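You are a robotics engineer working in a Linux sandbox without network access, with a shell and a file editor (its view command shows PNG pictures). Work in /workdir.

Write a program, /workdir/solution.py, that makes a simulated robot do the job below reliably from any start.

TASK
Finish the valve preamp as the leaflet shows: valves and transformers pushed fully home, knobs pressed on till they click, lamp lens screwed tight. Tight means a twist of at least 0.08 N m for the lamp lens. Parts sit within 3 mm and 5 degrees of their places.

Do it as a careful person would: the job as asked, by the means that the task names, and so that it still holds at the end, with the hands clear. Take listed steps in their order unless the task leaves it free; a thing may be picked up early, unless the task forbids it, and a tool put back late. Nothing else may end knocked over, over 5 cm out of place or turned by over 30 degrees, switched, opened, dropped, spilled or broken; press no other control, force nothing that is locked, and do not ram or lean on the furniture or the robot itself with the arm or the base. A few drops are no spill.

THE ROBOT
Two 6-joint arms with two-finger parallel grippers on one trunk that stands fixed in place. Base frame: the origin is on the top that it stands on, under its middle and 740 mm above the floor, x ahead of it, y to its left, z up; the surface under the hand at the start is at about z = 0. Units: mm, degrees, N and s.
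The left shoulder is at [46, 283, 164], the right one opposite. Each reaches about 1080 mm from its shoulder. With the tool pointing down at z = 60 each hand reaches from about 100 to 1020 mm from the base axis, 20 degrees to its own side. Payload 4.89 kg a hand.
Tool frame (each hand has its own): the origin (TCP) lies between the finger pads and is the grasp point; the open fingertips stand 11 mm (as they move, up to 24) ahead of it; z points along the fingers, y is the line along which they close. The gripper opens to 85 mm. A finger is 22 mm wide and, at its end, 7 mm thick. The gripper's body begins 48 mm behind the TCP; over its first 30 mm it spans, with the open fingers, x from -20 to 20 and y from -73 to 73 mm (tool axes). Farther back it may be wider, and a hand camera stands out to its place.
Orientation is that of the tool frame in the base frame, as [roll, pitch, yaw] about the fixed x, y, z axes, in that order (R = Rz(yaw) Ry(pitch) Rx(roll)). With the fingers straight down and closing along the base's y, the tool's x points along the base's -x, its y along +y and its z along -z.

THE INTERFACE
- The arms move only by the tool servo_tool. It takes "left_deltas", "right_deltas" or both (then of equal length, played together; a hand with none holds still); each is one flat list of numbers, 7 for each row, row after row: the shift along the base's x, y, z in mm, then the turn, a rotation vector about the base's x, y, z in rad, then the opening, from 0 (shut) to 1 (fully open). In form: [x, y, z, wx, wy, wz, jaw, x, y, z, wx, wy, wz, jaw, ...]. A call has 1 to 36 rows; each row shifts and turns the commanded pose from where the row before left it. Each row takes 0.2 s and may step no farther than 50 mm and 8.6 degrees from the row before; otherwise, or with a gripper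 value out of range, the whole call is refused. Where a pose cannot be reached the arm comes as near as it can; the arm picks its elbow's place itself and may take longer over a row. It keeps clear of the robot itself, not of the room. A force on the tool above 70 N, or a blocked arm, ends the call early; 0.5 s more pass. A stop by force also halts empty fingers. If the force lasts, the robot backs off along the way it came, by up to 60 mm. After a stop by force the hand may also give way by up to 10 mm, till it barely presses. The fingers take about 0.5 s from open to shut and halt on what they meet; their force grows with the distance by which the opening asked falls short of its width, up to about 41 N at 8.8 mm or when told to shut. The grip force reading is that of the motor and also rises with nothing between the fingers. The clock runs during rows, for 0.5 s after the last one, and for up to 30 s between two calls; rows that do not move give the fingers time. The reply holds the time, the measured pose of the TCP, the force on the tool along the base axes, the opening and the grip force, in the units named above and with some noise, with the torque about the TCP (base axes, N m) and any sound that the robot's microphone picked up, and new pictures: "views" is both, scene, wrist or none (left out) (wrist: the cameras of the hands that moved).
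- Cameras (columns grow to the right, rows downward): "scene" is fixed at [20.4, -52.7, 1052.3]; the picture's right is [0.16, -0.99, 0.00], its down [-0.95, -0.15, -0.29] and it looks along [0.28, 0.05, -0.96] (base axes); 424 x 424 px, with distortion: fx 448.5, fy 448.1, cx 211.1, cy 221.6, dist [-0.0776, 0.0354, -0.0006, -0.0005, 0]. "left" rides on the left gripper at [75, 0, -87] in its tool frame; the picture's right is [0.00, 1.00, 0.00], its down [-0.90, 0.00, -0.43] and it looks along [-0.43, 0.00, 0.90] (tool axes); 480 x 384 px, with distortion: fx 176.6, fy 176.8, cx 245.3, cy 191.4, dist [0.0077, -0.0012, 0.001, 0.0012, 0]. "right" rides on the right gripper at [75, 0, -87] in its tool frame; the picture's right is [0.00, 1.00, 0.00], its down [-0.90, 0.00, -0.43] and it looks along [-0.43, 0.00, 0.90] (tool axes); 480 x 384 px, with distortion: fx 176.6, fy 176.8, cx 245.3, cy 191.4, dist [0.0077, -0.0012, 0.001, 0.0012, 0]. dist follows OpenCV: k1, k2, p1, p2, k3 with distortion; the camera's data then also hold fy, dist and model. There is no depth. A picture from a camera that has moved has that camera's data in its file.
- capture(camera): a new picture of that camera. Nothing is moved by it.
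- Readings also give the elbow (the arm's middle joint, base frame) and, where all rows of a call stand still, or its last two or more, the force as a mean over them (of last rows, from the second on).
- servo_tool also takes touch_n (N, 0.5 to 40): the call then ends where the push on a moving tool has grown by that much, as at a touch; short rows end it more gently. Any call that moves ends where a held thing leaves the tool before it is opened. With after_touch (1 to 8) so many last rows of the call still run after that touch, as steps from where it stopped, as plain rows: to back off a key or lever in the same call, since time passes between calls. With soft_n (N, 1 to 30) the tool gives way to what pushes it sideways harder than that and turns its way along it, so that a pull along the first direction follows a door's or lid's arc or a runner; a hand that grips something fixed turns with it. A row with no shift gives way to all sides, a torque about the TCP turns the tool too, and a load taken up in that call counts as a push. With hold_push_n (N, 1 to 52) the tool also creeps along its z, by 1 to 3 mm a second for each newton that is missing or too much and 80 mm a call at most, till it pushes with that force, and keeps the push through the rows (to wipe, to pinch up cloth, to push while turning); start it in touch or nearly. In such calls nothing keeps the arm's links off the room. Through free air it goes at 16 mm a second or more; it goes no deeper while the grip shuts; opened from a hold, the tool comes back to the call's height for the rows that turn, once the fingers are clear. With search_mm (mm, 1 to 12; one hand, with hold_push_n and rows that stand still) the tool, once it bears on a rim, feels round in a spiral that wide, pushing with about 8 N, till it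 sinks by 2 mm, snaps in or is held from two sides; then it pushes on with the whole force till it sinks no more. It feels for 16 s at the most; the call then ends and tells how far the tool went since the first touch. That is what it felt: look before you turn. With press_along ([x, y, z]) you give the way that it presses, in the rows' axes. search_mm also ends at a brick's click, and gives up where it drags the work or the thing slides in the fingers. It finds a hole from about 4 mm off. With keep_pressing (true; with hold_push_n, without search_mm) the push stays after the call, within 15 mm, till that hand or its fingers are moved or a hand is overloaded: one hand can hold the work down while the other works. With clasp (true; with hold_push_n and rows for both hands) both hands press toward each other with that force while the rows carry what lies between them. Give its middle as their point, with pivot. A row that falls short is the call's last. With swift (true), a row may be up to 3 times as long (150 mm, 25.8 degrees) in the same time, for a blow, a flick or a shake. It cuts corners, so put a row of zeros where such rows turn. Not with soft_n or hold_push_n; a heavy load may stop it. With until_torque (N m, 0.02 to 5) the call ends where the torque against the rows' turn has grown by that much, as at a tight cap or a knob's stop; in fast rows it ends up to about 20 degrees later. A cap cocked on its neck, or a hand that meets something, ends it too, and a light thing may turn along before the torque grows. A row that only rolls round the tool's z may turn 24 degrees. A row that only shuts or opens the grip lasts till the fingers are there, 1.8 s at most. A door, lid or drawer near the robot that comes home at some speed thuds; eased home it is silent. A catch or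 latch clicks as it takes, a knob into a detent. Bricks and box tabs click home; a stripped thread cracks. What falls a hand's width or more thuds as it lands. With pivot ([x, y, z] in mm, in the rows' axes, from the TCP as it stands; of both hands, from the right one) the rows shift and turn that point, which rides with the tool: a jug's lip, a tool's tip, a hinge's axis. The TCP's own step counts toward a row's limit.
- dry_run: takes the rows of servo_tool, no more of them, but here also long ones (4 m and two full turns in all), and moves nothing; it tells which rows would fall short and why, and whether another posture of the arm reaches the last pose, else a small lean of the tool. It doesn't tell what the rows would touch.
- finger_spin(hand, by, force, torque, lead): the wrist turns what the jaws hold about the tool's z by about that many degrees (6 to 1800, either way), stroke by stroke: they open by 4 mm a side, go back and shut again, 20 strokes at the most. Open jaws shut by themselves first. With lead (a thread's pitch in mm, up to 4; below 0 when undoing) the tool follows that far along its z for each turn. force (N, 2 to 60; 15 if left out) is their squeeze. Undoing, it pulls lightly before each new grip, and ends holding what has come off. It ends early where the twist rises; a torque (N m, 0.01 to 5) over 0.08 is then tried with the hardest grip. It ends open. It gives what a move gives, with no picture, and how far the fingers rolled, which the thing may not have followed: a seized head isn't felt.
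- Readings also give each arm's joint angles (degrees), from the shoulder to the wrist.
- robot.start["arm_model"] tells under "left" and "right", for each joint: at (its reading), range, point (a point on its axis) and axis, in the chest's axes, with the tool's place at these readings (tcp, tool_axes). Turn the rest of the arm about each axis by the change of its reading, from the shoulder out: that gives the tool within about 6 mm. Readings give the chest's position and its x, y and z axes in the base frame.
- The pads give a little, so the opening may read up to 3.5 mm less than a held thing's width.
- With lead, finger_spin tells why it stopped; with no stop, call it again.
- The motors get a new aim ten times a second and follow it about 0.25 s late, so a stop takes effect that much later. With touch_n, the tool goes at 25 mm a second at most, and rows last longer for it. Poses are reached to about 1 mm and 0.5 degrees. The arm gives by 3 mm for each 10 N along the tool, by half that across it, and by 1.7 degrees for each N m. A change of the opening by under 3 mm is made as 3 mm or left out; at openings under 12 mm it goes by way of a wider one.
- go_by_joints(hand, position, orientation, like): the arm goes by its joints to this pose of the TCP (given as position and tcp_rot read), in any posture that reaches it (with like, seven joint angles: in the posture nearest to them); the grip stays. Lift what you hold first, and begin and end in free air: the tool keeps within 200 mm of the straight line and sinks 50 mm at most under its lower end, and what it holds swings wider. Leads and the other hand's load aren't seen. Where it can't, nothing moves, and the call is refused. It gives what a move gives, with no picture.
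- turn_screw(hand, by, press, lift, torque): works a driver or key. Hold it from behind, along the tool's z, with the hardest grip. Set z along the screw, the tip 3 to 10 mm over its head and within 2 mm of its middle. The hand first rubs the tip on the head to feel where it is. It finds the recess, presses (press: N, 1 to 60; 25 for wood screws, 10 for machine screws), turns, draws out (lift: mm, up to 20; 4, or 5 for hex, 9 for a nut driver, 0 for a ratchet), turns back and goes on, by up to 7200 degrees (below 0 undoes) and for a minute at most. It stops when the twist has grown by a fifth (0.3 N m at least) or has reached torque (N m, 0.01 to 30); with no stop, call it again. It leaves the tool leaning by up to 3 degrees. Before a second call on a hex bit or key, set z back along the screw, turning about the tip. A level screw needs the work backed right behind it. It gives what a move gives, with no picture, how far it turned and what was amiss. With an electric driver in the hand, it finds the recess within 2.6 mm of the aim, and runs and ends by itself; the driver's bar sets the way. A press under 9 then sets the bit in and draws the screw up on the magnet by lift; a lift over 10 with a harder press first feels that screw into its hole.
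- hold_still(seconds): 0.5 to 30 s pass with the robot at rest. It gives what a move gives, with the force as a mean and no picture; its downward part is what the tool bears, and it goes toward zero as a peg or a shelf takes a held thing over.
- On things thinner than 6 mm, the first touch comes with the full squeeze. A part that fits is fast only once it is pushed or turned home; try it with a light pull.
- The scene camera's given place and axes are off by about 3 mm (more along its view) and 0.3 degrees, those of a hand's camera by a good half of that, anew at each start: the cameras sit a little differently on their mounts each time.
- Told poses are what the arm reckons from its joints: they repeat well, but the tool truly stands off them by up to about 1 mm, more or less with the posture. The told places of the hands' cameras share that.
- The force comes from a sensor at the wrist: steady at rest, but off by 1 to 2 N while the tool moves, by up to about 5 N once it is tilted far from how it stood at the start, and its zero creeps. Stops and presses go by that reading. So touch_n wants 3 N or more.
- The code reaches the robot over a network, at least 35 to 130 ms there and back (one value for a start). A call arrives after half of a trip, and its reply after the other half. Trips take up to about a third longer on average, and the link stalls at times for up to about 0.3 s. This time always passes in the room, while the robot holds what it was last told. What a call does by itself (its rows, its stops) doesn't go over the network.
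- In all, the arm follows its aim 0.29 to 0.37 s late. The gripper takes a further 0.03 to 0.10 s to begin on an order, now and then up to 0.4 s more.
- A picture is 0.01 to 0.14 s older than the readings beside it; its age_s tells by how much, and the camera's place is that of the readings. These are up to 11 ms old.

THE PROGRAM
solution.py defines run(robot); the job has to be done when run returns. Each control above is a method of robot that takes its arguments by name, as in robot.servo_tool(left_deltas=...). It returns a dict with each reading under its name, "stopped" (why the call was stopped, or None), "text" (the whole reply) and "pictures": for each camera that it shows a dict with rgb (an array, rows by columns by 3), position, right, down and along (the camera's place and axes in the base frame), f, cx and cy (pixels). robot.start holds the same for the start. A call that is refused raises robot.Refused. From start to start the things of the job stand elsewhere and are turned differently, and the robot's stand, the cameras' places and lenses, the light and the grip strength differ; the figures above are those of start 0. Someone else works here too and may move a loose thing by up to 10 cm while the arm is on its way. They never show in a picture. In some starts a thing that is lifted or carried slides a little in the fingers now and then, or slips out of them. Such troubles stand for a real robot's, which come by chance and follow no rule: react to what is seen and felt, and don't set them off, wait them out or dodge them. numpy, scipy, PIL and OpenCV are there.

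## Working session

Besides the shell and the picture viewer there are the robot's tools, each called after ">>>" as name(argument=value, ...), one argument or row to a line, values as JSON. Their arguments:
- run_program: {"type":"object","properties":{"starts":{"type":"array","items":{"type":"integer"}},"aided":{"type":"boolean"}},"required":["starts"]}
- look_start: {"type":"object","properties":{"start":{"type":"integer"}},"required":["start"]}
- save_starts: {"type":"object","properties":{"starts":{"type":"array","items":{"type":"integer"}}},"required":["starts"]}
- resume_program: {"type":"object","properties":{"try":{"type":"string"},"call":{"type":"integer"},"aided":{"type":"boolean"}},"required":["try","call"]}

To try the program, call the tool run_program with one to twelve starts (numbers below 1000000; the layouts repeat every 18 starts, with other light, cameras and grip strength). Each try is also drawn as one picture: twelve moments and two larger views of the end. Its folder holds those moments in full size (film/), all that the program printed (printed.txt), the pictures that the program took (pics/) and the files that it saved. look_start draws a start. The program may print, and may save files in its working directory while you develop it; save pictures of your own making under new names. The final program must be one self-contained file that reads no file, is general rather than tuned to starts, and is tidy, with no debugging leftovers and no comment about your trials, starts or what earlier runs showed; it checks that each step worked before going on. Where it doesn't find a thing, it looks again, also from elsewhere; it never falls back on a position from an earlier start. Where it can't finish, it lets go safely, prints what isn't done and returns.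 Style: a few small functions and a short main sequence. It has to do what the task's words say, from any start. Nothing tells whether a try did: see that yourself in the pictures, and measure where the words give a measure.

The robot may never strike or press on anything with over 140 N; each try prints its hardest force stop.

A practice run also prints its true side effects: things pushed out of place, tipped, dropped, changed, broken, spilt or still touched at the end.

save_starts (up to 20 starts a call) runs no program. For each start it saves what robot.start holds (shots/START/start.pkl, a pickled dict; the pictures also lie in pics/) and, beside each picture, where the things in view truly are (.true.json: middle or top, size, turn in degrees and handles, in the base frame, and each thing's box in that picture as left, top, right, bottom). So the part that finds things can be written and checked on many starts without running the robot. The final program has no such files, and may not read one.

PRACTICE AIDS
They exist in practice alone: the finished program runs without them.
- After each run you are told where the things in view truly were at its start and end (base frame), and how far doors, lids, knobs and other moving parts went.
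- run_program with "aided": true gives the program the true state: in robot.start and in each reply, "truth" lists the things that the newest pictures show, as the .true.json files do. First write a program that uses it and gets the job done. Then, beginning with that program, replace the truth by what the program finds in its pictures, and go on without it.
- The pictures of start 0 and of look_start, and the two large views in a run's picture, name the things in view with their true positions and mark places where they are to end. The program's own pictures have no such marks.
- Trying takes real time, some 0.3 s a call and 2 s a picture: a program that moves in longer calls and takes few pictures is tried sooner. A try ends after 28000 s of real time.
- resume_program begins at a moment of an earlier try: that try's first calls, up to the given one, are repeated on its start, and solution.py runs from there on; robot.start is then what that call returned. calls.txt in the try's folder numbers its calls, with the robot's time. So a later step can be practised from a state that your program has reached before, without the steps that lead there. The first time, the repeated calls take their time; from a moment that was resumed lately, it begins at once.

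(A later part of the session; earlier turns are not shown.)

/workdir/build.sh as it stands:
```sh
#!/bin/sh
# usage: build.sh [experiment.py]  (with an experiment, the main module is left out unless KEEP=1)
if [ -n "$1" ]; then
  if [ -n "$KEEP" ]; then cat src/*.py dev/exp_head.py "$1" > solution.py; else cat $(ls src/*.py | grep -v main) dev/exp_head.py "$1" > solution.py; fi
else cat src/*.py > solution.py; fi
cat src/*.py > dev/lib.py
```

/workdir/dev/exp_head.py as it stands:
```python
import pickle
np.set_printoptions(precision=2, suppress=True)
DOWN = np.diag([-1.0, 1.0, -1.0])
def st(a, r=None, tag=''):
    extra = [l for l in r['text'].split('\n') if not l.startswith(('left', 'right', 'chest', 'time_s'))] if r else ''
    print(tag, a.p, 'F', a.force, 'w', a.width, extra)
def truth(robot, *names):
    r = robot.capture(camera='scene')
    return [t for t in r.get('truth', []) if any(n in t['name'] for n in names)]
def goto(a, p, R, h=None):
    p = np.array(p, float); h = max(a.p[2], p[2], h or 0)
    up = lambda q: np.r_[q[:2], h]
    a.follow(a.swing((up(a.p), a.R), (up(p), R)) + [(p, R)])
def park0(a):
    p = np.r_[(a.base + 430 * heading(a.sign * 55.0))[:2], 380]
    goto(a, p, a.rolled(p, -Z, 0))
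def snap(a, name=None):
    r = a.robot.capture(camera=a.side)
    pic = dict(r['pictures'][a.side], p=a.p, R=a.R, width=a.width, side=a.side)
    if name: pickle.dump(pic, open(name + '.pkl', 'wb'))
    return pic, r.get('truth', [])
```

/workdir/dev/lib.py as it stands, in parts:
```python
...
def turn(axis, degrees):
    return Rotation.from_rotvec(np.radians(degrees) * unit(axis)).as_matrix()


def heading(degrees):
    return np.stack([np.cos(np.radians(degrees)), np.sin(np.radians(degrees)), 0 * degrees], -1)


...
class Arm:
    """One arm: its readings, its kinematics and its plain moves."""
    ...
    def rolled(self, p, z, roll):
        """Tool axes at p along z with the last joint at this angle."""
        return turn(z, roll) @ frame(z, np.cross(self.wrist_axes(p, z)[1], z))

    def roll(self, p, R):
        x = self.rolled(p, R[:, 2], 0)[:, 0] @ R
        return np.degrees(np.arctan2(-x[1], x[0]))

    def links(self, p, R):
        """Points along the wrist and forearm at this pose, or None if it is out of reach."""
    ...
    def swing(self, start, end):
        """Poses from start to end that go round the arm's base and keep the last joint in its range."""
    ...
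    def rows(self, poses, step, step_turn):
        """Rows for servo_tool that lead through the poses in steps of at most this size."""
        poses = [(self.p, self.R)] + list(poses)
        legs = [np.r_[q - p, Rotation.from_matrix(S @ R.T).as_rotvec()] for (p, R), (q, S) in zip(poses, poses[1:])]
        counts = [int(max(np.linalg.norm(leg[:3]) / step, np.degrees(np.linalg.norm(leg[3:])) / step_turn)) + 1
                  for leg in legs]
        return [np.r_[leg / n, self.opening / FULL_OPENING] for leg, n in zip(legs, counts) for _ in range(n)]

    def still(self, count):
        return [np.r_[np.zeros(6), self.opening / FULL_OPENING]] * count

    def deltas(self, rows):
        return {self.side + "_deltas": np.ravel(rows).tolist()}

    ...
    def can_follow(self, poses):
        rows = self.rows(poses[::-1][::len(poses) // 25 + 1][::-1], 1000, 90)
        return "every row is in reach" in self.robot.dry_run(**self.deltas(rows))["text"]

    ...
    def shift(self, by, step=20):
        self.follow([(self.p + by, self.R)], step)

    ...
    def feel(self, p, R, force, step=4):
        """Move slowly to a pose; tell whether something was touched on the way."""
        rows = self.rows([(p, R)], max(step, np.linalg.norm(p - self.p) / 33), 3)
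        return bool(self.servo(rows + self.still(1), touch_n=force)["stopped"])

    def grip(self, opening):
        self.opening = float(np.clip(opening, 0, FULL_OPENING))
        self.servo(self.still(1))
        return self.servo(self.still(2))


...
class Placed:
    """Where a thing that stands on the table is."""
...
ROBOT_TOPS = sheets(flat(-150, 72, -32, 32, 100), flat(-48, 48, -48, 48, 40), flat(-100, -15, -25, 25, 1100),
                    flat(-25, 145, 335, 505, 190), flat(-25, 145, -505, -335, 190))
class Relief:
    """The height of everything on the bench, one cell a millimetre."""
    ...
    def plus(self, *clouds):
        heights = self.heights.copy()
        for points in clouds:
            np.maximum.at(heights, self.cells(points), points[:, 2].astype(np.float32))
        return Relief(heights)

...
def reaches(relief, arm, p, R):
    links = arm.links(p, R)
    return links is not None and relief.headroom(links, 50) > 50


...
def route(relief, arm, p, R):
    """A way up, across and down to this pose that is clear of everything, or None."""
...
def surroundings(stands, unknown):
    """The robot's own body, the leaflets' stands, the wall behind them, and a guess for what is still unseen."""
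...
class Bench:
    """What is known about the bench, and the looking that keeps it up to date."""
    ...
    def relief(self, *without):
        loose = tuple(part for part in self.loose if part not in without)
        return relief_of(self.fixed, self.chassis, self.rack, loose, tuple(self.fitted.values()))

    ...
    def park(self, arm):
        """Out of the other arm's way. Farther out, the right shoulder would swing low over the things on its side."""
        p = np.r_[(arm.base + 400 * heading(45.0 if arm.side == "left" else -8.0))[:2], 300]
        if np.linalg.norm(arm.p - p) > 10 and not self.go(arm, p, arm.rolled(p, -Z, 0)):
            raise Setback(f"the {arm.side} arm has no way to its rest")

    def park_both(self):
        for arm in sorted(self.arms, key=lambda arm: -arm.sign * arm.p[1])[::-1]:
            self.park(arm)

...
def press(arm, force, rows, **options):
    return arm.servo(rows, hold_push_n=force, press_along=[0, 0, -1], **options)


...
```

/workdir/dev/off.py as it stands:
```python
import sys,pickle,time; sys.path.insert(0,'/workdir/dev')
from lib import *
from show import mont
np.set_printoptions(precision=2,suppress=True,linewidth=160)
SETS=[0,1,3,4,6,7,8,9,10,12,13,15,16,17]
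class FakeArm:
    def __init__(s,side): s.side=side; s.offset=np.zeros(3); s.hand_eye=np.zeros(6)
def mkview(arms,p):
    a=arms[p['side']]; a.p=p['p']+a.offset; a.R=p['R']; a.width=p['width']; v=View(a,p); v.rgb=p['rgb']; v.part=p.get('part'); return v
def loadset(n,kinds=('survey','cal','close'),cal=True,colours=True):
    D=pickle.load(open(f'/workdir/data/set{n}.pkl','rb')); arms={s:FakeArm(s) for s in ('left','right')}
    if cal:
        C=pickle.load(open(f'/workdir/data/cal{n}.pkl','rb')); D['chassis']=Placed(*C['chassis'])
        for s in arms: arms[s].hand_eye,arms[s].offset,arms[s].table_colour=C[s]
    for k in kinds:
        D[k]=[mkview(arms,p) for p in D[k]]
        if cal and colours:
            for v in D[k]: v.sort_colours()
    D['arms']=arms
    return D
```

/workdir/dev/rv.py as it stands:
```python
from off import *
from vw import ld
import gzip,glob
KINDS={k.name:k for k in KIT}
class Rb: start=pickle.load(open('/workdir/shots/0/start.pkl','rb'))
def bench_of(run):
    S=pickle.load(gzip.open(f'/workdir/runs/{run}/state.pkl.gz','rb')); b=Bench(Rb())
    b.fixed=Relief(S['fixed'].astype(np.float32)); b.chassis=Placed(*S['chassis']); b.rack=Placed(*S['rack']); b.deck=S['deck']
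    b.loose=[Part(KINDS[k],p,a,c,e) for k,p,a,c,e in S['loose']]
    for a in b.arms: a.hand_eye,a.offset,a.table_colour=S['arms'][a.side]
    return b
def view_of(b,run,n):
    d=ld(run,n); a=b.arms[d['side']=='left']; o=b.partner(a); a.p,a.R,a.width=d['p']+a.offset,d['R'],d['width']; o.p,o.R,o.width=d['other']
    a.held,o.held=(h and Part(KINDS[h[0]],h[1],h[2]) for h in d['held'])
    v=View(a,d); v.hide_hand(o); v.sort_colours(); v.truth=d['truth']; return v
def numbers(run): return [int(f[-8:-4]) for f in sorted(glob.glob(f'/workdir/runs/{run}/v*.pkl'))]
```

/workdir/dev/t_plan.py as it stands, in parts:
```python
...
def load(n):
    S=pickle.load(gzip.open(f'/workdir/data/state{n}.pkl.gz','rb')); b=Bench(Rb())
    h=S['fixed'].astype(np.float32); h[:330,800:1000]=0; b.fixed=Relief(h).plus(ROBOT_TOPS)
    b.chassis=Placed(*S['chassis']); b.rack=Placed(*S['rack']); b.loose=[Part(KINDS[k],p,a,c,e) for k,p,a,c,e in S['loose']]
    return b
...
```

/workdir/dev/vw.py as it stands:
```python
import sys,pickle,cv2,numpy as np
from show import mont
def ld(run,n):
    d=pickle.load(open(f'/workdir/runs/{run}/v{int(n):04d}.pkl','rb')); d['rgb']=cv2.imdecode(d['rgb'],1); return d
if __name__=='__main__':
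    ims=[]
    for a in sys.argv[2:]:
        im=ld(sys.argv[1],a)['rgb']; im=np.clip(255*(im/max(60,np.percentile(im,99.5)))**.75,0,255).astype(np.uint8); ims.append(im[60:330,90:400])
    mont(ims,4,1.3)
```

>>> resume_program(
  try="022_start14",
  call=160,
  aided=true,
)

```text
start 14: the program ran to its end; ended at 317 s after 17 calls; force stops 0; side effects: pre rectifier is still touched; picture: runs/023_start14/film.png
truly, at the start (base frame, mm): tall glass valve middle [465.0, -95.0, 62.0], turned -90.0 degrees; short glass valve middle [161.0, -163.0, 16.0], turned -63.0 degrees; short glass valve middle [283.0, -102.0, 19.0], turned 107.0 degrees; transformer module middle [403.0, -95.0, 35.0], turned -90.0 degrees; metal valve middle [681.0, -195.0, 16.0], turned -60.0 degrees; metal valve middle [148.0, -58.0, 15.0], turned -107.0 degrees; transformer module middle [480.0, 31.0, 17.0], turned -166.0 degrees; control knob middle [368.0, 16.0, 10.0], turned 113.0 degrees; control knob middle [203.0, -226.0, 10.0], turned -119.0 degrees; control knob middle [371.0, -205.0, 10.0], turned -62.0 degrees; lamp lens middle [161.0, 41.0, 10.0], turned -41.0 degrees; leaflet middle [634.0, 90.0, 133.0], turned -90.0 degrees; preamp chassis middle [350.0, 205.0, 52.0], turned -90.0 degrees; leaflet middle [634.0, -500.0, 133.0], turned -90.0 degrees; felt block middle [470.0, -365.0, 13.0], turned -90.0 degrees; tweeter middle [470.0, -275.0, 12.0], turned -90.0 degrees
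truly, at the end (base frame, mm): tall glass valve middle [406.0, 236.0, 96.0], turned 45.0 degrees; short glass valve middle [286.0, -102.0, 20.0], turned 30.0 degrees; transformer module middle [403.0, -95.0, 35.0], turned -90.0 degrees; metal valve middle [681.0, -195.0, 16.0], turned -60.0 degrees; metal valve middle [148.0, -58.0, 15.0], turned -107.0 degrees; transformer module middle [480.0, 31.0, 17.0], turned -166.0 degrees; control knob middle [368.0, 16.0, 10.0], turned 113.0 degrees; control knob middle [371.0, -205.0, 10.0], turned -62.0 degrees; lamp lens middle [161.0, 41.0, 10.0], turned -41.0 degrees; preamp chassis middle [350.0, 205.0, 52.0], turned -90.0 degrees; leaflet middle [634.0, 90.0, 133.0], turned -90.0 degrees; valve rack middle [370.0, -95.0, 10.0], turned -90.0 degrees; yellow band t-shirt middle [578.0, 645.0, 35.0], its own corners (two of the hem, then the upper outer ends) [[659.0, 640.0, 2.0], [583.0, 622.0, 1.0], [562.0, 743.0, 1.0], [639.0, 572.0, 3.0]], the middle of its top edge [486.0, 698.0, 2.0], 17% lying open
start [406.1 236.7 127.2] yaw [-180.0, -0.2, -126.6] F [0.6 0.2 0.2] M [0.03, -0.02, 0.0] 42.8 stopped in row 6 (right hand): the torque grew by the amount asked; th None
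   truth [([406.0, 236.0, 105.0], 54.0, 2), ([350.0, 205.0, 52.0], -90.0, 0)]
still [406.2 236.7 127.2] yaw [-180.0, -0.2, -126.6] F [-0.6 -1.3  6.5] M [0.0, 0.04, -0.03] 42.8  None
   truth [([406.0, 236.0, 105.0], 54.0, 2), ([350.0, 205.0, 52.0], -90.0, 0)]
back [406.2 236.9 126.8] yaw [-179.9, -0.1, -129.1] F [-0.4 -1.   5.7] M [-0.05, 0.05, 0.0] 42.8  None
back [406.  236.7 126. ] yaw [-179.8, -0.2, -132.3] F [-0.3 -0.1  7.5] M [-0.04, 0.05, -0.03] 42.8  None
back [405.8 236.9 122.2] yaw [-179.8, -0.3, -135.1] F [0.  0.6 0. ] M [-0.07, -0.03, 0.01] 42.8  None
   truth [([406.0, 237.0, 100.0], 45.0, 2), ([350.0, 205.0, 52.0], -90.0, 0)]
forth [406.  236.7 120.6] yaw [-179.8, -0.2, -134.6] F [-0.3  0.4  0.8] M [-0.03, -0.04, -0.09] 42.8 stopped in row 3 (right hand): the torque grew by the amount asked; th None
forth [406.  236.6 120.6] yaw [-179.8, -0.2, -134.6] F [0.  0.  0.6] M [0.01, 0.0, -0.08] 42.8 stopped in row 2 (right hand): the torque grew by the amount asked; th None
forth [405.9 236.6 120.6] yaw [-179.8, -0.1, -134.6] F [0.1 0.5 0.6] M [-0.07, 0.0, -0.07] 42.8 stopped in row 2 (right hand): the torque grew by the amount asked; th None
forth [405.9 236.5 120.6] yaw [-179.9, -0.1, -134.5] F [0.  0.1 0.7] M [-0.01, 0.0, -0.08] 42.8 stopped in row 3 (right hand): the torque grew by the amount asked; th None
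forth [405.9 236.5 120.6] yaw [-179.9, -0.1, -134.5] F [-0.1  0.   0.6] M [0.01, -0.02, -0.08] 42.8 stopped in row 2 (right hand): the torque grew by the amount asked; th None
forth [405.8 236.4 120.6] yaw [-179.9, 0.0, -134.5] F [-0.1  0.3  0.9] M [-0.06, -0.02, -0.07] 42.8 stopped in row 2 (right hand): the torque grew by the amount asked; th None
   truth [([406.0, 236.0, 98.0], 46.0, 2), ([350.0, 205.0, 52.0], -90.0, 0)]
push [406.3 237.8 115.6] yaw [180.0, 0.6, -134.4] F [-4.1 -4.7 33.8] M [-0.05, 0.07, 0.0] 42.8  None
ease [405.2 237.  116.6] yaw [-179.9, 0.0, -134.4] F [0.  0.  0.5] M [0.06, 0.06, -0.02] 42.8  None
   truth [([406.0, 236.0, 96.0], 45.0, 2), ([350.0, 205.0, 52.0], -90.0, 0)]
```

```bash
cd /workdir; cat > dev/e6.py <<'E'
def run(robot):
    A=Arm(robot,'right'); A.opening=0
    def tr(): print('   truth',[(t['centre'],t['yaw'],t['tilt']) for t in snap(A)[1] if 'tall' in t['name'] or 'chassis' in t['name']])
    def show(r,tag): print(tag,A.p,'yaw',r['right_tcp_rot'],'F',A.force,'M',r['right_moment'],A.width,(r['stopped'] or '')[:70],r.get('heard'))
    show(robot.start,'start'); tr()
    show(A.grip(53),'open'); tr()
    A.shift((150+24+15-A.p[2])*Z); A.grip(0); print(A.feel(A.p-25*Z,A.R,4,step=2)); print(A.p); tr()
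    for f in (15,22,28,36,45):
        r=press(A,f,A.still(8)); show(r,f'push{f}')
        if r.get('heard'): break
    show(press(A,1,A.still(12)),'ease'); A.shift(20*Z); tr()
E
./build.sh dev/e6.py
```

```text
(no output)
```

>>> resume_program(
  try="022_start14",
  call=205,
  aided=true,
)

```text
start 14: the program ran to its end; ended at 393 s after 14 calls; force stops 0; side effects: none; picture: runs/024_start14/film.png
truly, at the start (base frame, mm): tall glass valve middle [465.0, -95.0, 62.0], turned -90.0 degrees; short glass valve middle [161.0, -163.0, 16.0], turned -63.0 degrees; short glass valve middle [283.0, -102.0, 19.0], turned 107.0 degrees; transformer module middle [403.0, -95.0, 35.0], turned -90.0 degrees; metal valve middle [681.0, -195.0, 16.0], turned -60.0 degrees; metal valve middle [148.0, -58.0, 15.0], turned -107.0 degrees; transformer module middle [480.0, 31.0, 17.0], turned -166.0 degrees; control knob middle [368.0, 16.0, 10.0], turned 113.0 degrees; control knob middle [203.0, -226.0, 10.0], turned -119.0 degrees; control knob middle [371.0, -205.0, 10.0], turned -62.0 degrees; lamp lens middle [161.0, 41.0, 10.0], turned -41.0 degrees; leaflet middle [634.0, 90.0, 133.0], turned -90.0 degrees; preamp chassis middle [350.0, 205.0, 52.0], turned -90.0 degrees; leaflet middle [634.0, -500.0, 133.0], turned -90.0 degrees; felt block middle [470.0, -365.0, 13.0], turned -90.0 degrees; tweeter middle [470.0, -275.0, 12.0], turned -90.0 degrees
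truly, at the end (base frame, mm): tall glass valve middle [405.0, 235.0, 94.0], turned 90.0 degrees; short glass valve middle [161.0, -163.0, 16.0], turned -63.0 degrees; short glass valve middle [286.0, -102.0, 20.0], turned 30.0 degrees; transformer module middle [403.0, -95.0, 35.0], turned -90.0 degrees; metal valve middle [681.0, -195.0, 16.0], turned -60.0 degrees; metal valve middle [148.0, -58.0, 15.0], turned -107.0 degrees; transformer module middle [480.0, 31.0, 17.0], turned -166.0 degrees; control knob middle [368.0, 16.0, 10.0], turned 113.0 degrees; lamp lens middle [161.0, 41.0, 10.0], turned -41.0 degrees; preamp chassis middle [350.0, 205.0, 52.0], turned -90.0 degrees; leaflet middle [634.0, 90.0, 133.0], turned -90.0 degrees; yellow band t-shirt middle [578.0, 645.0, 35.0], its own corners (two of the hem, then the upper outer ends) [[659.0, 640.0, 2.0], [583.0, 622.0, 1.0], [562.0, 743.0, 1.0], [639.0, 572.0, 3.0]], the middle of its top edge [486.0, 698.0, 2.0], 17% lying open; valve rack middle [370.0, -95.0, 10.0], turned -90.0 degrees
start [405.7 239.  118.2] yaw [-179.4, -2.5, -89.0] F [2.8 1.1 1.7] M [0.08, -0.26, 0.01] 42.8  None
   truth [([406.0, 238.0, 98.0], 90.0, 4), ([350.0, 205.0, 52.0], -90.0, 0)]
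open [404.9 239.7 117.3] yaw [-179.6, -3.0, -89.0] F [0.  0.3 0. ] M [-0.03, -0.02, 0.0] 53.5  None
   truth [([405.0, 235.0, 96.0], 90.0, 0), ([350.0, 205.0, 52.0], -90.0, 0)]
True
[404.6 239.6 175.6]
   truth [([405.0, 235.0, 96.0], 90.0, 0), ([350.0, 205.0, 52.0], -90.0, 0)]
push15 [404.5 239.9 175.1] yaw [-179.3, -2.8, -89.0] F [ 0.2  0.3 13.7] M [-0.13, 0.0, 0.0] 0.0  None
push22 [404.8 239.6 174.2] yaw [-179.5, -2.7, -89.0] F [-2.7 -4.1 21.6] M [-0.26, 0.04, -0.01] 0.0  snap
ease [404.4 239.7 174.6] yaw [-179.7, -2.7, -89.0] F [-0.2  1.1  0.3] M [-0.16, -0.02, -0.01] 0.0  None
   truth [([405.0, 235.0, 94.0], 90.0, 0), ([350.0, 205.0, 52.0], -90.0, 0)]
```

```bash
cd /workdir; grep -B8 -m1 "no way to its rest" runs/022_start2/log.txt | cut -c1-170; grep -B8 -m1 "no way to its rest" runs/022_start5/log.txt | cut -c1-170; cat > dev/e6.py <<'E'
def run(robot):
    b=Bench(robot); b.fixed=surroundings([],0); b.chassis=Placed(np.array([300,255,0.]),0); b.rack=Placed(np.array([320,-45,0.]),0)
    for a in b.arms: print(a.side,a.p,a.R[:,2],a.roll(a.p,a.R),robot.start[a.side+'_joint angles'],robot.start[a.side+'_elbow'])
    for a in b.arms:
        p = np.r_[(a.base + 400 * heading(45.0 if a.side == "left" else -8.0))[:2], 300]
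        poses=route(b.relief(),a,p,a.rolled(p,-Z,0))
        if np.linalg.norm(p-a.p)>10:
            ps=poses[::-1][::len(poses) // 25 + 1][::-1]
            print(np.array([q for q,_ in ps]).round().tolist()); print(robot.dry_run(**a.deltas(a.rows(ps,1000,90)))['text'])
E
./build.sh dev/e6.py
```

```text
 229  416  HOME 
 229  416 ===== short glass valve OUTPUT real 486 dry 3
 247  450 inspect r red t(216 76 17) ax(-0.92 -0.38 -0.06) c0.51 e0.58 moved (1.4 0.1 -0.4) err(-1.0 0.3 0.2) tilt90
 248  450 WAY r red t(216 76 17) ax(-0.92 -0.38 -0.06) c0.51 e0.58 room8 lean4 at55 open48 carry
 257  472  last look (0.4 0.2 0.0) c0.47 e0.54 err(-1.0 0.3 0.2) tilt90
 260  479  take r w 34.1 of 34.4 miss (-0.5 -0.5 -0.7) F (0.5 -0.5 -0.2) held (26.7 -0.0 14.6) (-1.00 -0.00 0.00)
 264  491    r (107.0 205.6 32.6) F (0.1 -0.7 0.2) w 34.1 P foot 18.0 stopped in row 16 (right hand): touch
 266  493  put down red t(100 180 18) ax(0.26 0.97 0.00) c0.51 e0.58
 267  493 !!! SETBACK the right arm has no way to its rest
 639 1163  put down red t(141 161 22) ax(-0.00 -0.97 0.26) c0.50 e0.57
 639 1163 ===== red transformer MIC IN real 1266 dry 27
 814 1209 inspect l red t(141 154 18) ax(0.00 -1.00 -0.03) c0.56 e0.55 moved (0.2 -6.9 -4.0) err(0.7 0.7 0.6) tilt90
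 976 1209 WAY l red t(141 154 18) ax(0.00 -1.00 -0.03) c0.56 e0.55 room8 lean2 at32 open49 carry
 984 1230  last look (-0.0 0.0 0.0) c0.49 e0.49 err(0.7 0.7 0.6) tilt90
 987 1236  take l w 34.3 of 34.6 miss (0.5 -0.3 -0.4) F (0.1 -0.3 0.0) held (3.4 -0.0 14.9) (-1.00 -0.00 0.00)
 995 1246    l (101.0 -144.4 33.7) F (0.3 -0.2 0.0) w 34.3 P foot 17.9 stopped in row 16 (left hand): touch
 997 1249  put down red t(100 -140 18) ax(0.26 -0.97 -0.00) c0.56 e0.55
 998 1249 !!! SETBACK the left arm has no way to its rest
```

>>> resume_program(
  try="022_start2",
  call=266,
  aided=true,
)

```text
start 2: the program ran to its end; ended at 494 s after 1 calls; force stops 0; side effects: none; picture: runs/025_start2/film.png
truly, at the start (base frame, mm): tall glass valve middle [415.0, -45.0, 62.0], turned -90.0 degrees; short glass valve middle [110.0, -191.0, 16.0], turned 76.0 degrees; short glass valve middle [308.0, 76.0, 16.0], turned 72.0 degrees; transformer module middle [217.0, 76.0, 17.0], turned 112.0 degrees; metal valve middle [535.0, -162.0, 16.0], turned 14.0 degrees; metal valve middle [166.0, -192.0, 16.0], turned 41.0 degrees; transformer module middle [327.0, -165.0, 17.0], turned -98.0 degrees; control knob middle [430.0, 143.0, 10.0], turned -112.0 degrees; control knob middle [60.0, 71.0, 10.0], turned -22.0 degrees; control knob middle [434.0, 65.0, 10.0], turned 132.0 degrees; lamp lens middle [217.0, 0.0, 14.0], turned -167.0 degrees; leaflet middle [570.0, 170.0, 133.0], turned -90.0 degrees; tweeter middle [420.0, -225.0, 12.0], turned -90.0 degrees; leaflet middle [584.0, -450.0, 133.0], turned -90.0 degrees; felt block middle [420.0, -315.0, 13.0], turned -90.0 degrees; woofer middle [330.0, -225.0, 19.0], turned -90.0 degrees
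truly, at the end (base frame, mm): tall glass valve middle [355.0, 285.0, 94.0], turned 91.0 degrees; short glass valve middle [355.0, 218.0, 80.0], turned -134.0 degrees; short glass valve middle [308.0, 76.0, 16.0], turned 72.0 degrees; transformer module middle [101.0, 180.0, 17.0], turned -15.0 degrees; metal valve middle [535.0, -162.0, 16.0], turned 14.0 degrees; metal valve middle [166.0, -192.0, 16.0], turned 41.0 degrees; transformer module middle [327.0, -165.0, 17.0], turned -98.0 degrees; control knob middle [430.0, 143.0, 10.0], turned -112.0 degrees; control knob middle [60.0, 71.0, 10.0], turned -22.0 degrees; control knob middle [434.0, 65.0, 10.0], turned 132.0 degrees; lamp lens middle [217.0, 0.0, 14.0], turned -167.0 degrees; preamp chassis middle [300.0, 255.0, 52.0], turned -90.0 degrees; yellow band t-shirt middle [528.0, 695.0, 35.0], its own corners (two of the hem, then the upper outer ends) [[609.0, 690.0, 2.0], [533.0, 672.0, 1.0], [512.0, 793.0, 1.0], [589.0, 622.0, 3.0]], the middle of its top edge [436.0, 748.0, 2.0], 17% lying open; valve rack middle [320.0, -45.0, 10.0], turned -90.0 degrees
right [107.  205.7  32.4] [ 0.  0. -1.] -1.643780273741359 [73.4, 30.5, 0.0, 100.3, 131.0, 90.2, -1.7] [115.0, -212.1, 529.9]
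left [344.8 703.6 300.4] [ 0. -0. -1.] -0.17473732366105565 [-64.4, -15.3, 0.0, 109.9, 94.6, 89.9, 0.2] [17.8, 315.8, 573.9]
[[107.0, 206.0, 300.0], [152.0, 190.0, 300.0], [235.0, 150.0, 300.0], [309.0, 99.0, 300.0], [371.0, 40.0, 300.0], [422.0, -27.0, 300.0], [460.0, -98.0, 300.0], [486.0, -171.0, 300.0], [499.0, -244.0, 300.0], [500.0, -316.0, 300.0], [490.0, -384.0, 300.0], [470.0, -447.0, 300.0], [456.0, -476.0, 300.0], [456.0, -476.0, 300.0]]
right hand would fall short: row 1, 2, 3, 4, 5, 6, 7, 8, 9, 10, 11 (row 1: the arm would meet the other arm; short by 127.0 mm and 0.0 degrees; another posture of the arm reaches the last pose)
```

```bash
cd /workdir; cat > dev/e6.py <<'E'
def run(robot):
    b=Bench(robot); b.park_both(); out=[]; rnd=np.random.default_rng(0); rel=Relief().plus(ROBOT_TOPS)
    for a in b.arms:
        goto(a,(300,0,300),a.rolled(np.array([300,0,300.]),-Z,0))
        n=0
        while n<260:
            p=np.array([rnd.uniform(50,450),-a.sign*rnd.uniform(50,420),rnd.choice([35,80,150,220,300])]); z=turn(heading(np.array(rnd.uniform(0,360))),rnd.choice([0,0,15,30]))@-Z
            R=a.rolled(p,z,rnd.uniform(-160,160))
            if not reaches(rel,a,p,R): continue
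            n+=1; ps=a.swing((a.p,a.R),(p,R)); ps=ps[::-1][::4][::-1]
            t=robot.dry_run(**a.deltas(a.rows(ps,1000,90)))['text']; out.append((a.side,p,R,t))
        b.park(a)
    pickle.dump(out,open('dry.pkl','wb'))
E
./build.sh dev/e6.py
```

```text
(no output)
```

>>> run_program(
  starts=[0],
  aided=true,
)

```text
start 0: the program ran to its end; ended at 97 s after 530 calls; force stops 0; side effects: none; picture: runs/026_start0/film.png
truly, at the start (base frame, mm): tall glass valve middle [465.0, -95.0, 62.0], turned -90.0 degrees; short glass valve middle [283.0, -70.0, 19.0], turned 169.0 degrees; short glass valve middle [196.0, -70.0, 16.0], turned -170.0 degrees; transformer module middle [486.0, 76.0, 17.0], turned -110.0 degrees; metal valve middle [287.0, 5.0, 19.0], turned 118.0 degrees; metal valve middle [314.0, -207.0, 16.0], turned -160.0 degrees; transformer module middle [572.0, -221.0, 17.0], turned -176.0 degrees; control knob middle [125.0, -1.0, 10.0], turned 14.0 degrees; control knob middle [224.0, 62.0, 10.0], turned 69.0 degrees; control knob middle [57.0, -69.0, 10.0], turned 136.0 degrees; lamp lens middle [175.0, 74.0, 10.0], turned -156.0 degrees; leaflet middle [634.0, 90.0, 133.0], turned -90.0 degrees; preamp chassis middle [350.0, 205.0, 52.0], turned -90.0 degrees; tweeter middle [470.0, -275.0, 12.0], turned -90.0 degrees; felt block middle [470.0, -365.0, 13.0], turned -90.0 degrees; woofer middle [380.0, -275.0, 19.0], turned -90.0 degrees
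truly, at the end (base frame, mm): tall glass valve middle [465.0, -95.0, 62.0], turned -90.0 degrees; short glass valve middle [283.0, -70.0, 19.0], turned 169.0 degrees; short glass valve middle [196.0, -70.0, 16.0], turned -170.0 degrees; transformer module middle [486.0, 76.0, 17.0], turned -110.0 degrees; metal valve middle [287.0, 5.0, 19.0], turned 118.0 degrees; metal valve middle [314.0, -207.0, 16.0], turned -160.0 degrees; transformer module middle [572.0, -221.0, 17.0], turned -176.0 degrees; control knob middle [125.0, -1.0, 10.0], turned 14.0 degrees; control knob middle [224.0, 62.0, 10.0], turned 69.0 degrees; control knob middle [57.0, -69.0, 10.0], turned 136.0 degrees; lamp lens middle [175.0, 74.0, 10.0], turned -156.0 degrees; leaflet middle [634.0, -500.0, 133.0], turned -90.0 degrees; speaker cabinet middle [341.0, -500.0, 50.0], turned -90.0 degrees; felt block middle [470.0, -365.0, 13.0], turned -90.0 degrees; crossover board middle [380.0, -365.0, 14.0], turned -90.0 degrees; baffle board middle [390.0, -670.0, 27.0], turned -90.0 degrees
```

```bash
cd /workdir/dev; cat > t_dry.py <<'E'
from rv import *
import re,collections
b=Bench(Rb()); D=pickle.load(open('/workdir/runs/026_start0/dry.pkl','rb'))
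P={'right':np.linspace((183,361,164),(135,260,574),20),'left':np.linspace((123,-298,164),(24,-246,574),20)}
print(collections.Counter(re.sub(r'[\d.]+|, \d+','',t)[-150:].split('(')[-1][:70] for *_,t in D))
for a in b.arms:
    rows=[]
    for s,p,R,t in D:
        if s!=a.side: continue
        pts=np.r_[a.links(p,R),p+np.array([(0,0,0),(0,0,-60),(0,0,-120),(0,0,-180),(60,0,-100)])@R.T]
        d=np.linalg.norm(pts[:,None]-P[s],axis=-1); i,j=np.unravel_index(d.argmin(),d.shape)
        rows.append((int(d.min()),'ok' if 'every row' in t else 'arm' if 'other arm' in t else 'x',int(j),p.round().astype(int).tolist()))
    rows.sort()
    print(a.side,'ok:',[r[0] for r in rows if r[1]=='ok'][:25]); print(' arm:',[r[0] for r in rows if r[1]=='arm'][-25:]); print([r for r in rows if r[1]=='arm'][-5:]); print(' x',[r for r in rows if r[1]=='x'][-8:])
E
python t_dry.py
```

```text
Counter({'every row is in reach': 330, 'row : the arm would meet the other arm; short by  mm and  degrees; no ': 121, 'her arm; short by  mm and  degrees; no clear posture reaches the last ': 21, 'r arm; short by  mm and  degrees; no clear posture reaches the last po': 18, 'ther arm; short by  mm and  degrees; no clear posture reaches the last': 15, ' arm; short by  mm and  degrees; no clear posture reaches the last pos': 10, 'row : the arm would meet the other arm; short by  mm and  degrees; ano': 3, 'rm; short by  mm and  degrees; no clear posture reaches the last pose ': 2})
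right ok: [99, 101, 109, 110, 112, 114, 116, 117, 118, 118, 125, 125, 125, 126, 128, 130, 133, 135, 136, 136, 137, 137, 138, 138, 139]
 arm: [89, 90, 93, 97, 99, 103, 104, 105, 107, 108, 109, 110, 111, 116, 117, 117, 120, 120, 126, 129, 129, 130, 131, 134, 143]
[(129, 'arm', 18, [322, 334, 300]), (130, 'arm', 18, [324, 335, 300]), (131, 'arm', 0, [348, 365, 35]), (134, 'arm', 0, [85, 323, 80]), (143, 'arm', 18, [181, 115, 300])]
 x []
left ok: [75, 111, 116, 118, 121, 121, 122, 123, 123, 124, 125, 127, 128, 129, 131, 132, 137, 137, 140, 145, 146, 147, 147, 148, 148]
 arm: [92, 92, 94, 95, 96, 96, 102, 102, 103, 104, 107, 109, 110, 110, 112, 116, 117, 118, 118, 127, 128, 128, 173, 180, 222]
[(128, 'arm', 0, [233, -311, 80]), (128, 'arm', 1, [237, -261, 220]), (173, 'arm', 12, [291, -386, 220]), (180, 'arm', 12, [300, -382, 220]), (222, 'arm', 8, [335, -352, 300])]
 x []
```

```bash
cd /workdir; grep -B14 -A8 "slipped" runs/022_start7/log.txt | cut -c1-250; grep "put down" runs/022_start7/log.txt
```

```text
 955 1522  take r w 34.5 of 34.6 miss (-0.2 -0.7 -0.1) F (3.3 -6.8 0.1) held (-0.5 0.0 26.7) (0.00 -0.00 -1.00)
 969 1545  hold c0.21 e0.54 foot (12.9 -0.0 -1.9) tilt 16.8 w 34.5 before err(-2.2 0.3 10.1) tilt4 after err(2.2 0.3 10.7) tilt4
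 969 1545 !!! SETBACK the chassis was not found
 969 1545 RECOVER
 992 1545 !!! SETBACK the right arm can't bring the red transformer to its place
 995 1558    r (541.9 -282.0 289.5) F (0.3 -0.4 -0.6) w 85.3 P foot 233.8 heard: thud
1071 1652  chassis 24 score 0.43 (350.8 205.1 -0.0) 0.0 moved 0.3
1071 1652 stock chassis (350.8 205.1 -0.0) 0.0 rack (371.8 -94.7 0.0) off (0.4 0.6 -1.2) 6 blu(163 -99 17); red(539 -200 16); lam(484 130 10); kno(270 -69 14); kno(538 -158 10); kno(205 -186 10)
1071 1652 ===== red transformer MIC IN real 2079 dry 187
1087 1711 inspect l red t(539 -200 17) ax(0.55 0.83 0.05) c0.51 e0.62 moved (-0.7 -0.5 1.1) err(0.7 0.9 0.0) tilt90
1088 1711 WAY l red t(539 -200 17) ax(0.55 0.83 0.05) c0.51 e0.62 room5 lean3 at32 open49 fin r
1096 1726  last look (-0.1 0.5 0.0) c0.51 e0.52 err(0.7 0.9 0.0) tilt90
1099 1733  take l w 34.5 of 34.6 miss (0.3 -0.4 0.8) F (-0.3 0.0 -0.3) held (2.9 0.0 16.1) (-1.00 -0.00 0.00)
1104 1741    l (351.5 -163.4 125.2) F (0.8 0.3 0.2) w 0.0 P foot 106.2 stopped in row 15 (left hand): the held thing left the tool
1104 1741 !!! SETBACK the red transformer slipped out of the left hand
1104 1741 RECOVER
1129 1765    r (140.2 151.7 38.5) F (1.8 -1.5 0.7) w 60.3 P foot 10.3 stopped in row 15 (right hand): touch
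1131 1767  put down red t(120 140 25) ax(0.75 0.43 0.50) c0.51 e0.62
1131 1767 ===== red transformer MIC IN real 2228 dry 207
1150 1802 inspect l red t(267 67 23) ax(0.87 -0.49 -0.06) c0.27 e0.33 moved (146.4 -73.1 -2.1) err(-75.2 -102.8 -48.4) tilt0
1150 1802 !!! SETBACK there is no way to get at a red transformer
1150 1802 RECOVER
1150 1802 ===== red transformer MIC IN real 2271 dry 208
 564 1081  put down red t(120 180 22) ax(0.48 -0.84 0.26) c0.49 e0.57
1131 1767  put down red t(120 140 25) ax(0.75 0.43 0.50) c0.51 e0.62
```

```bash
cd /workdir; cat runs/02[02]_*/log.txt | grep " inspect " | sed -E 's/.*inspect . (...).* c([0-9.]+) e([0-9.]+).*/\1 \2 \3/' | sort | awk '{a[$1]=a[$1]" "$2"/"$3} END{for(k in a)print k,a[k]}'; cat runs/02[02]_*/log.txt | grep -A1 " WAY " | grep -E "WAY|last look" | sed -E 's/.*WAY . (...).*/\1/; s/.*last look (\(.*\)) c([0-9.]+) e([0-9.]+).*/\2\/\3/' | paste - - | sort | awk '{a[$1]=a[$1]" "$2} END{for(k in a)print k,a[k]}'; cd dev; python - <<'E'
from rv import *
import collections
S=collections.defaultdict(list)
for n in range(18):
    for k,p,a,c,e in pickle.load(gzip.open(f'/workdir/data/state{n}.pkl.gz','rb'))['loose']: S[k].append((c,e,e*c**.4))
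for k,v in S.items(): print(k,np.min(v,0),np.median(v,0),np.sort(np.array(v)[:,2])[:4])
E
```

```text
red  0.26/0.58 0.27/0.33 0.45/0.59 0.49/0.57 0.50/0.52 0.50/0.54 0.50/0.57 0.50/0.63 0.51/0.58 0.51/0.62 0.51/0.62 0.52/0.57 0.52/0.60 0.52/0.63 0.53/0.54 0.53/0.55 0.54/0.57 0.54/0.57 0.54/0.57 0.54/0.57 0.54/0.57 0.54/0.57 0.54/0.57 0.54/0.57 0.54/0.57 0.54/0.57 0.54/0.57 0.54/0.59 0.54/0.60 0.55/0.55 0.55/0.57 0.55/0.57 0.55/0.57 0.55/0.57 0.55/0.57 0.55/0.57 0.55/0.57 0.55/0.57 0.55/0.58 0.55/0.58 0.55/0.58 0.55/0.58 0.55/0.58 0.55/0.58 0.55/0.58 0.55/0.58 0.55/0.58 0.55/0.58 0.55/0.58 0.55/0.60 0.55/0.63 0.55/0.64 0.56/0.55 0.56/0.57 0.56/0.58 0.56/0.58 0.56/0.58 0.56/0.58 0.57/0.58
tal  0.27/0.40 0.27/0.40 0.28/0.39 0.28/0.39 0.28/0.40 0.29/0.38 0.29/0.39 0.29/0.39 0.29/0.42
met  0.51/0.42 0.52/0.40 0.56/0.49 0.57/0.49 0.57/0.53 0.58/0.45 0.59/0.46 0.59/0.56 0.60/0.47 0.60/0.50 0.61/0.48 0.63/0.44 0.63/0.45
sho  0.34/0.38 0.45/0.38 0.46/0.45 0.48/0.37 0.48/0.44 0.49/0.37 0.52/0.42 0.52/0.44 0.53/0.38 0.54/0.39 0.55/0.38 0.57/0.41 0.58/0.40 0.65/0.41 0.65/0.41 0.65/0.42 0.67/0.42 0.67/0.43 0.68/0.43 0.69/0.38 0.69/0.39
0.40/0.36  sho
0.52/0.39  red
0.51/0.46  red
0.49/0.56  tal
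0.27/0.38  sho
0.27/0.29  sho
0.67/0.40  sho
0.65/0.40  met
0.60/0.43  sho
0.51/0.47  red
0.50/0.45  met
0.49/0.39  met
0.46/0.42  red
0.65/0.41  red
0.51/0.57  red
0.51/0.48  red
0.49/0.49  red tal
0.47/0.54  tal
0.47/0.36  met
red  0.56/0.54 red
0.64/0.40  met
0.51/0.49  red
0.48/0.48  red red red red red red red red red red
0.45/0.51  red
0.26/0.39  sho
0.25/0.55  red
0.24/0.35  met
tal  0.24/0.36 0.25/0.39 0.27/0.38 0.27/0.39
0.64/0.41  sho
0.48/0.49   red red red
0.47/0.47  red red
0.50/0.49  red
0.47/0.48  red red red red red red red red red red
0.24/0.37  sho
0.55/0.43  red
0.52/0.50  red
0.47/0.49  red red red red red
met  0.51/0.46 0.53/0.44 0.59/0.44
0.51/0.40  red
0.46/0.48  red red red red red tal
0.27/0.41  sho
0.64/0.36  met
0.46/0.49  red
sho  0.30/0.33 0.46/0.35 0.59/0.43 0.60/0.41 0.63/0.41 0.65/0.40 sho sho
0.51/0.51  red
0.31/0.33  sho
0.52/0.45  met
0.51/0.52  tal
0.50/0.41  met
0.44/0.48  red
0.25/0.41  sho
tall glass valve [0.25 0.4  0.23] [0.27 0.44 0.26] [0.23 0.24 0.24 0.25]
blue transformer [0.58 0.61 0.5 ] [0.68 0.65 0.55] [0.5  0.5  0.52 0.53]
red transformer [0.27 0.66 0.4 ] [0.48 0.68 0.51] [0.4  0.43 0.46 0.47]
short glass valve [0.25 0.42 0.24] [0.63 0.5  0.42] [0.24 0.25 0.28 0.38]
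metal valve [0.48 0.46 0.38] [0.57 0.56 0.45] [0.38 0.38 0.38 0.38]
lamp lens [0.36 0.57 0.39] [0.39 0.62 0.42] [0.39 0.39 0.4  0.41]
knob [0.46 0.37 0.29] [0.65 0.42 0.35] [0.29 0.3  0.31 0.31]
```

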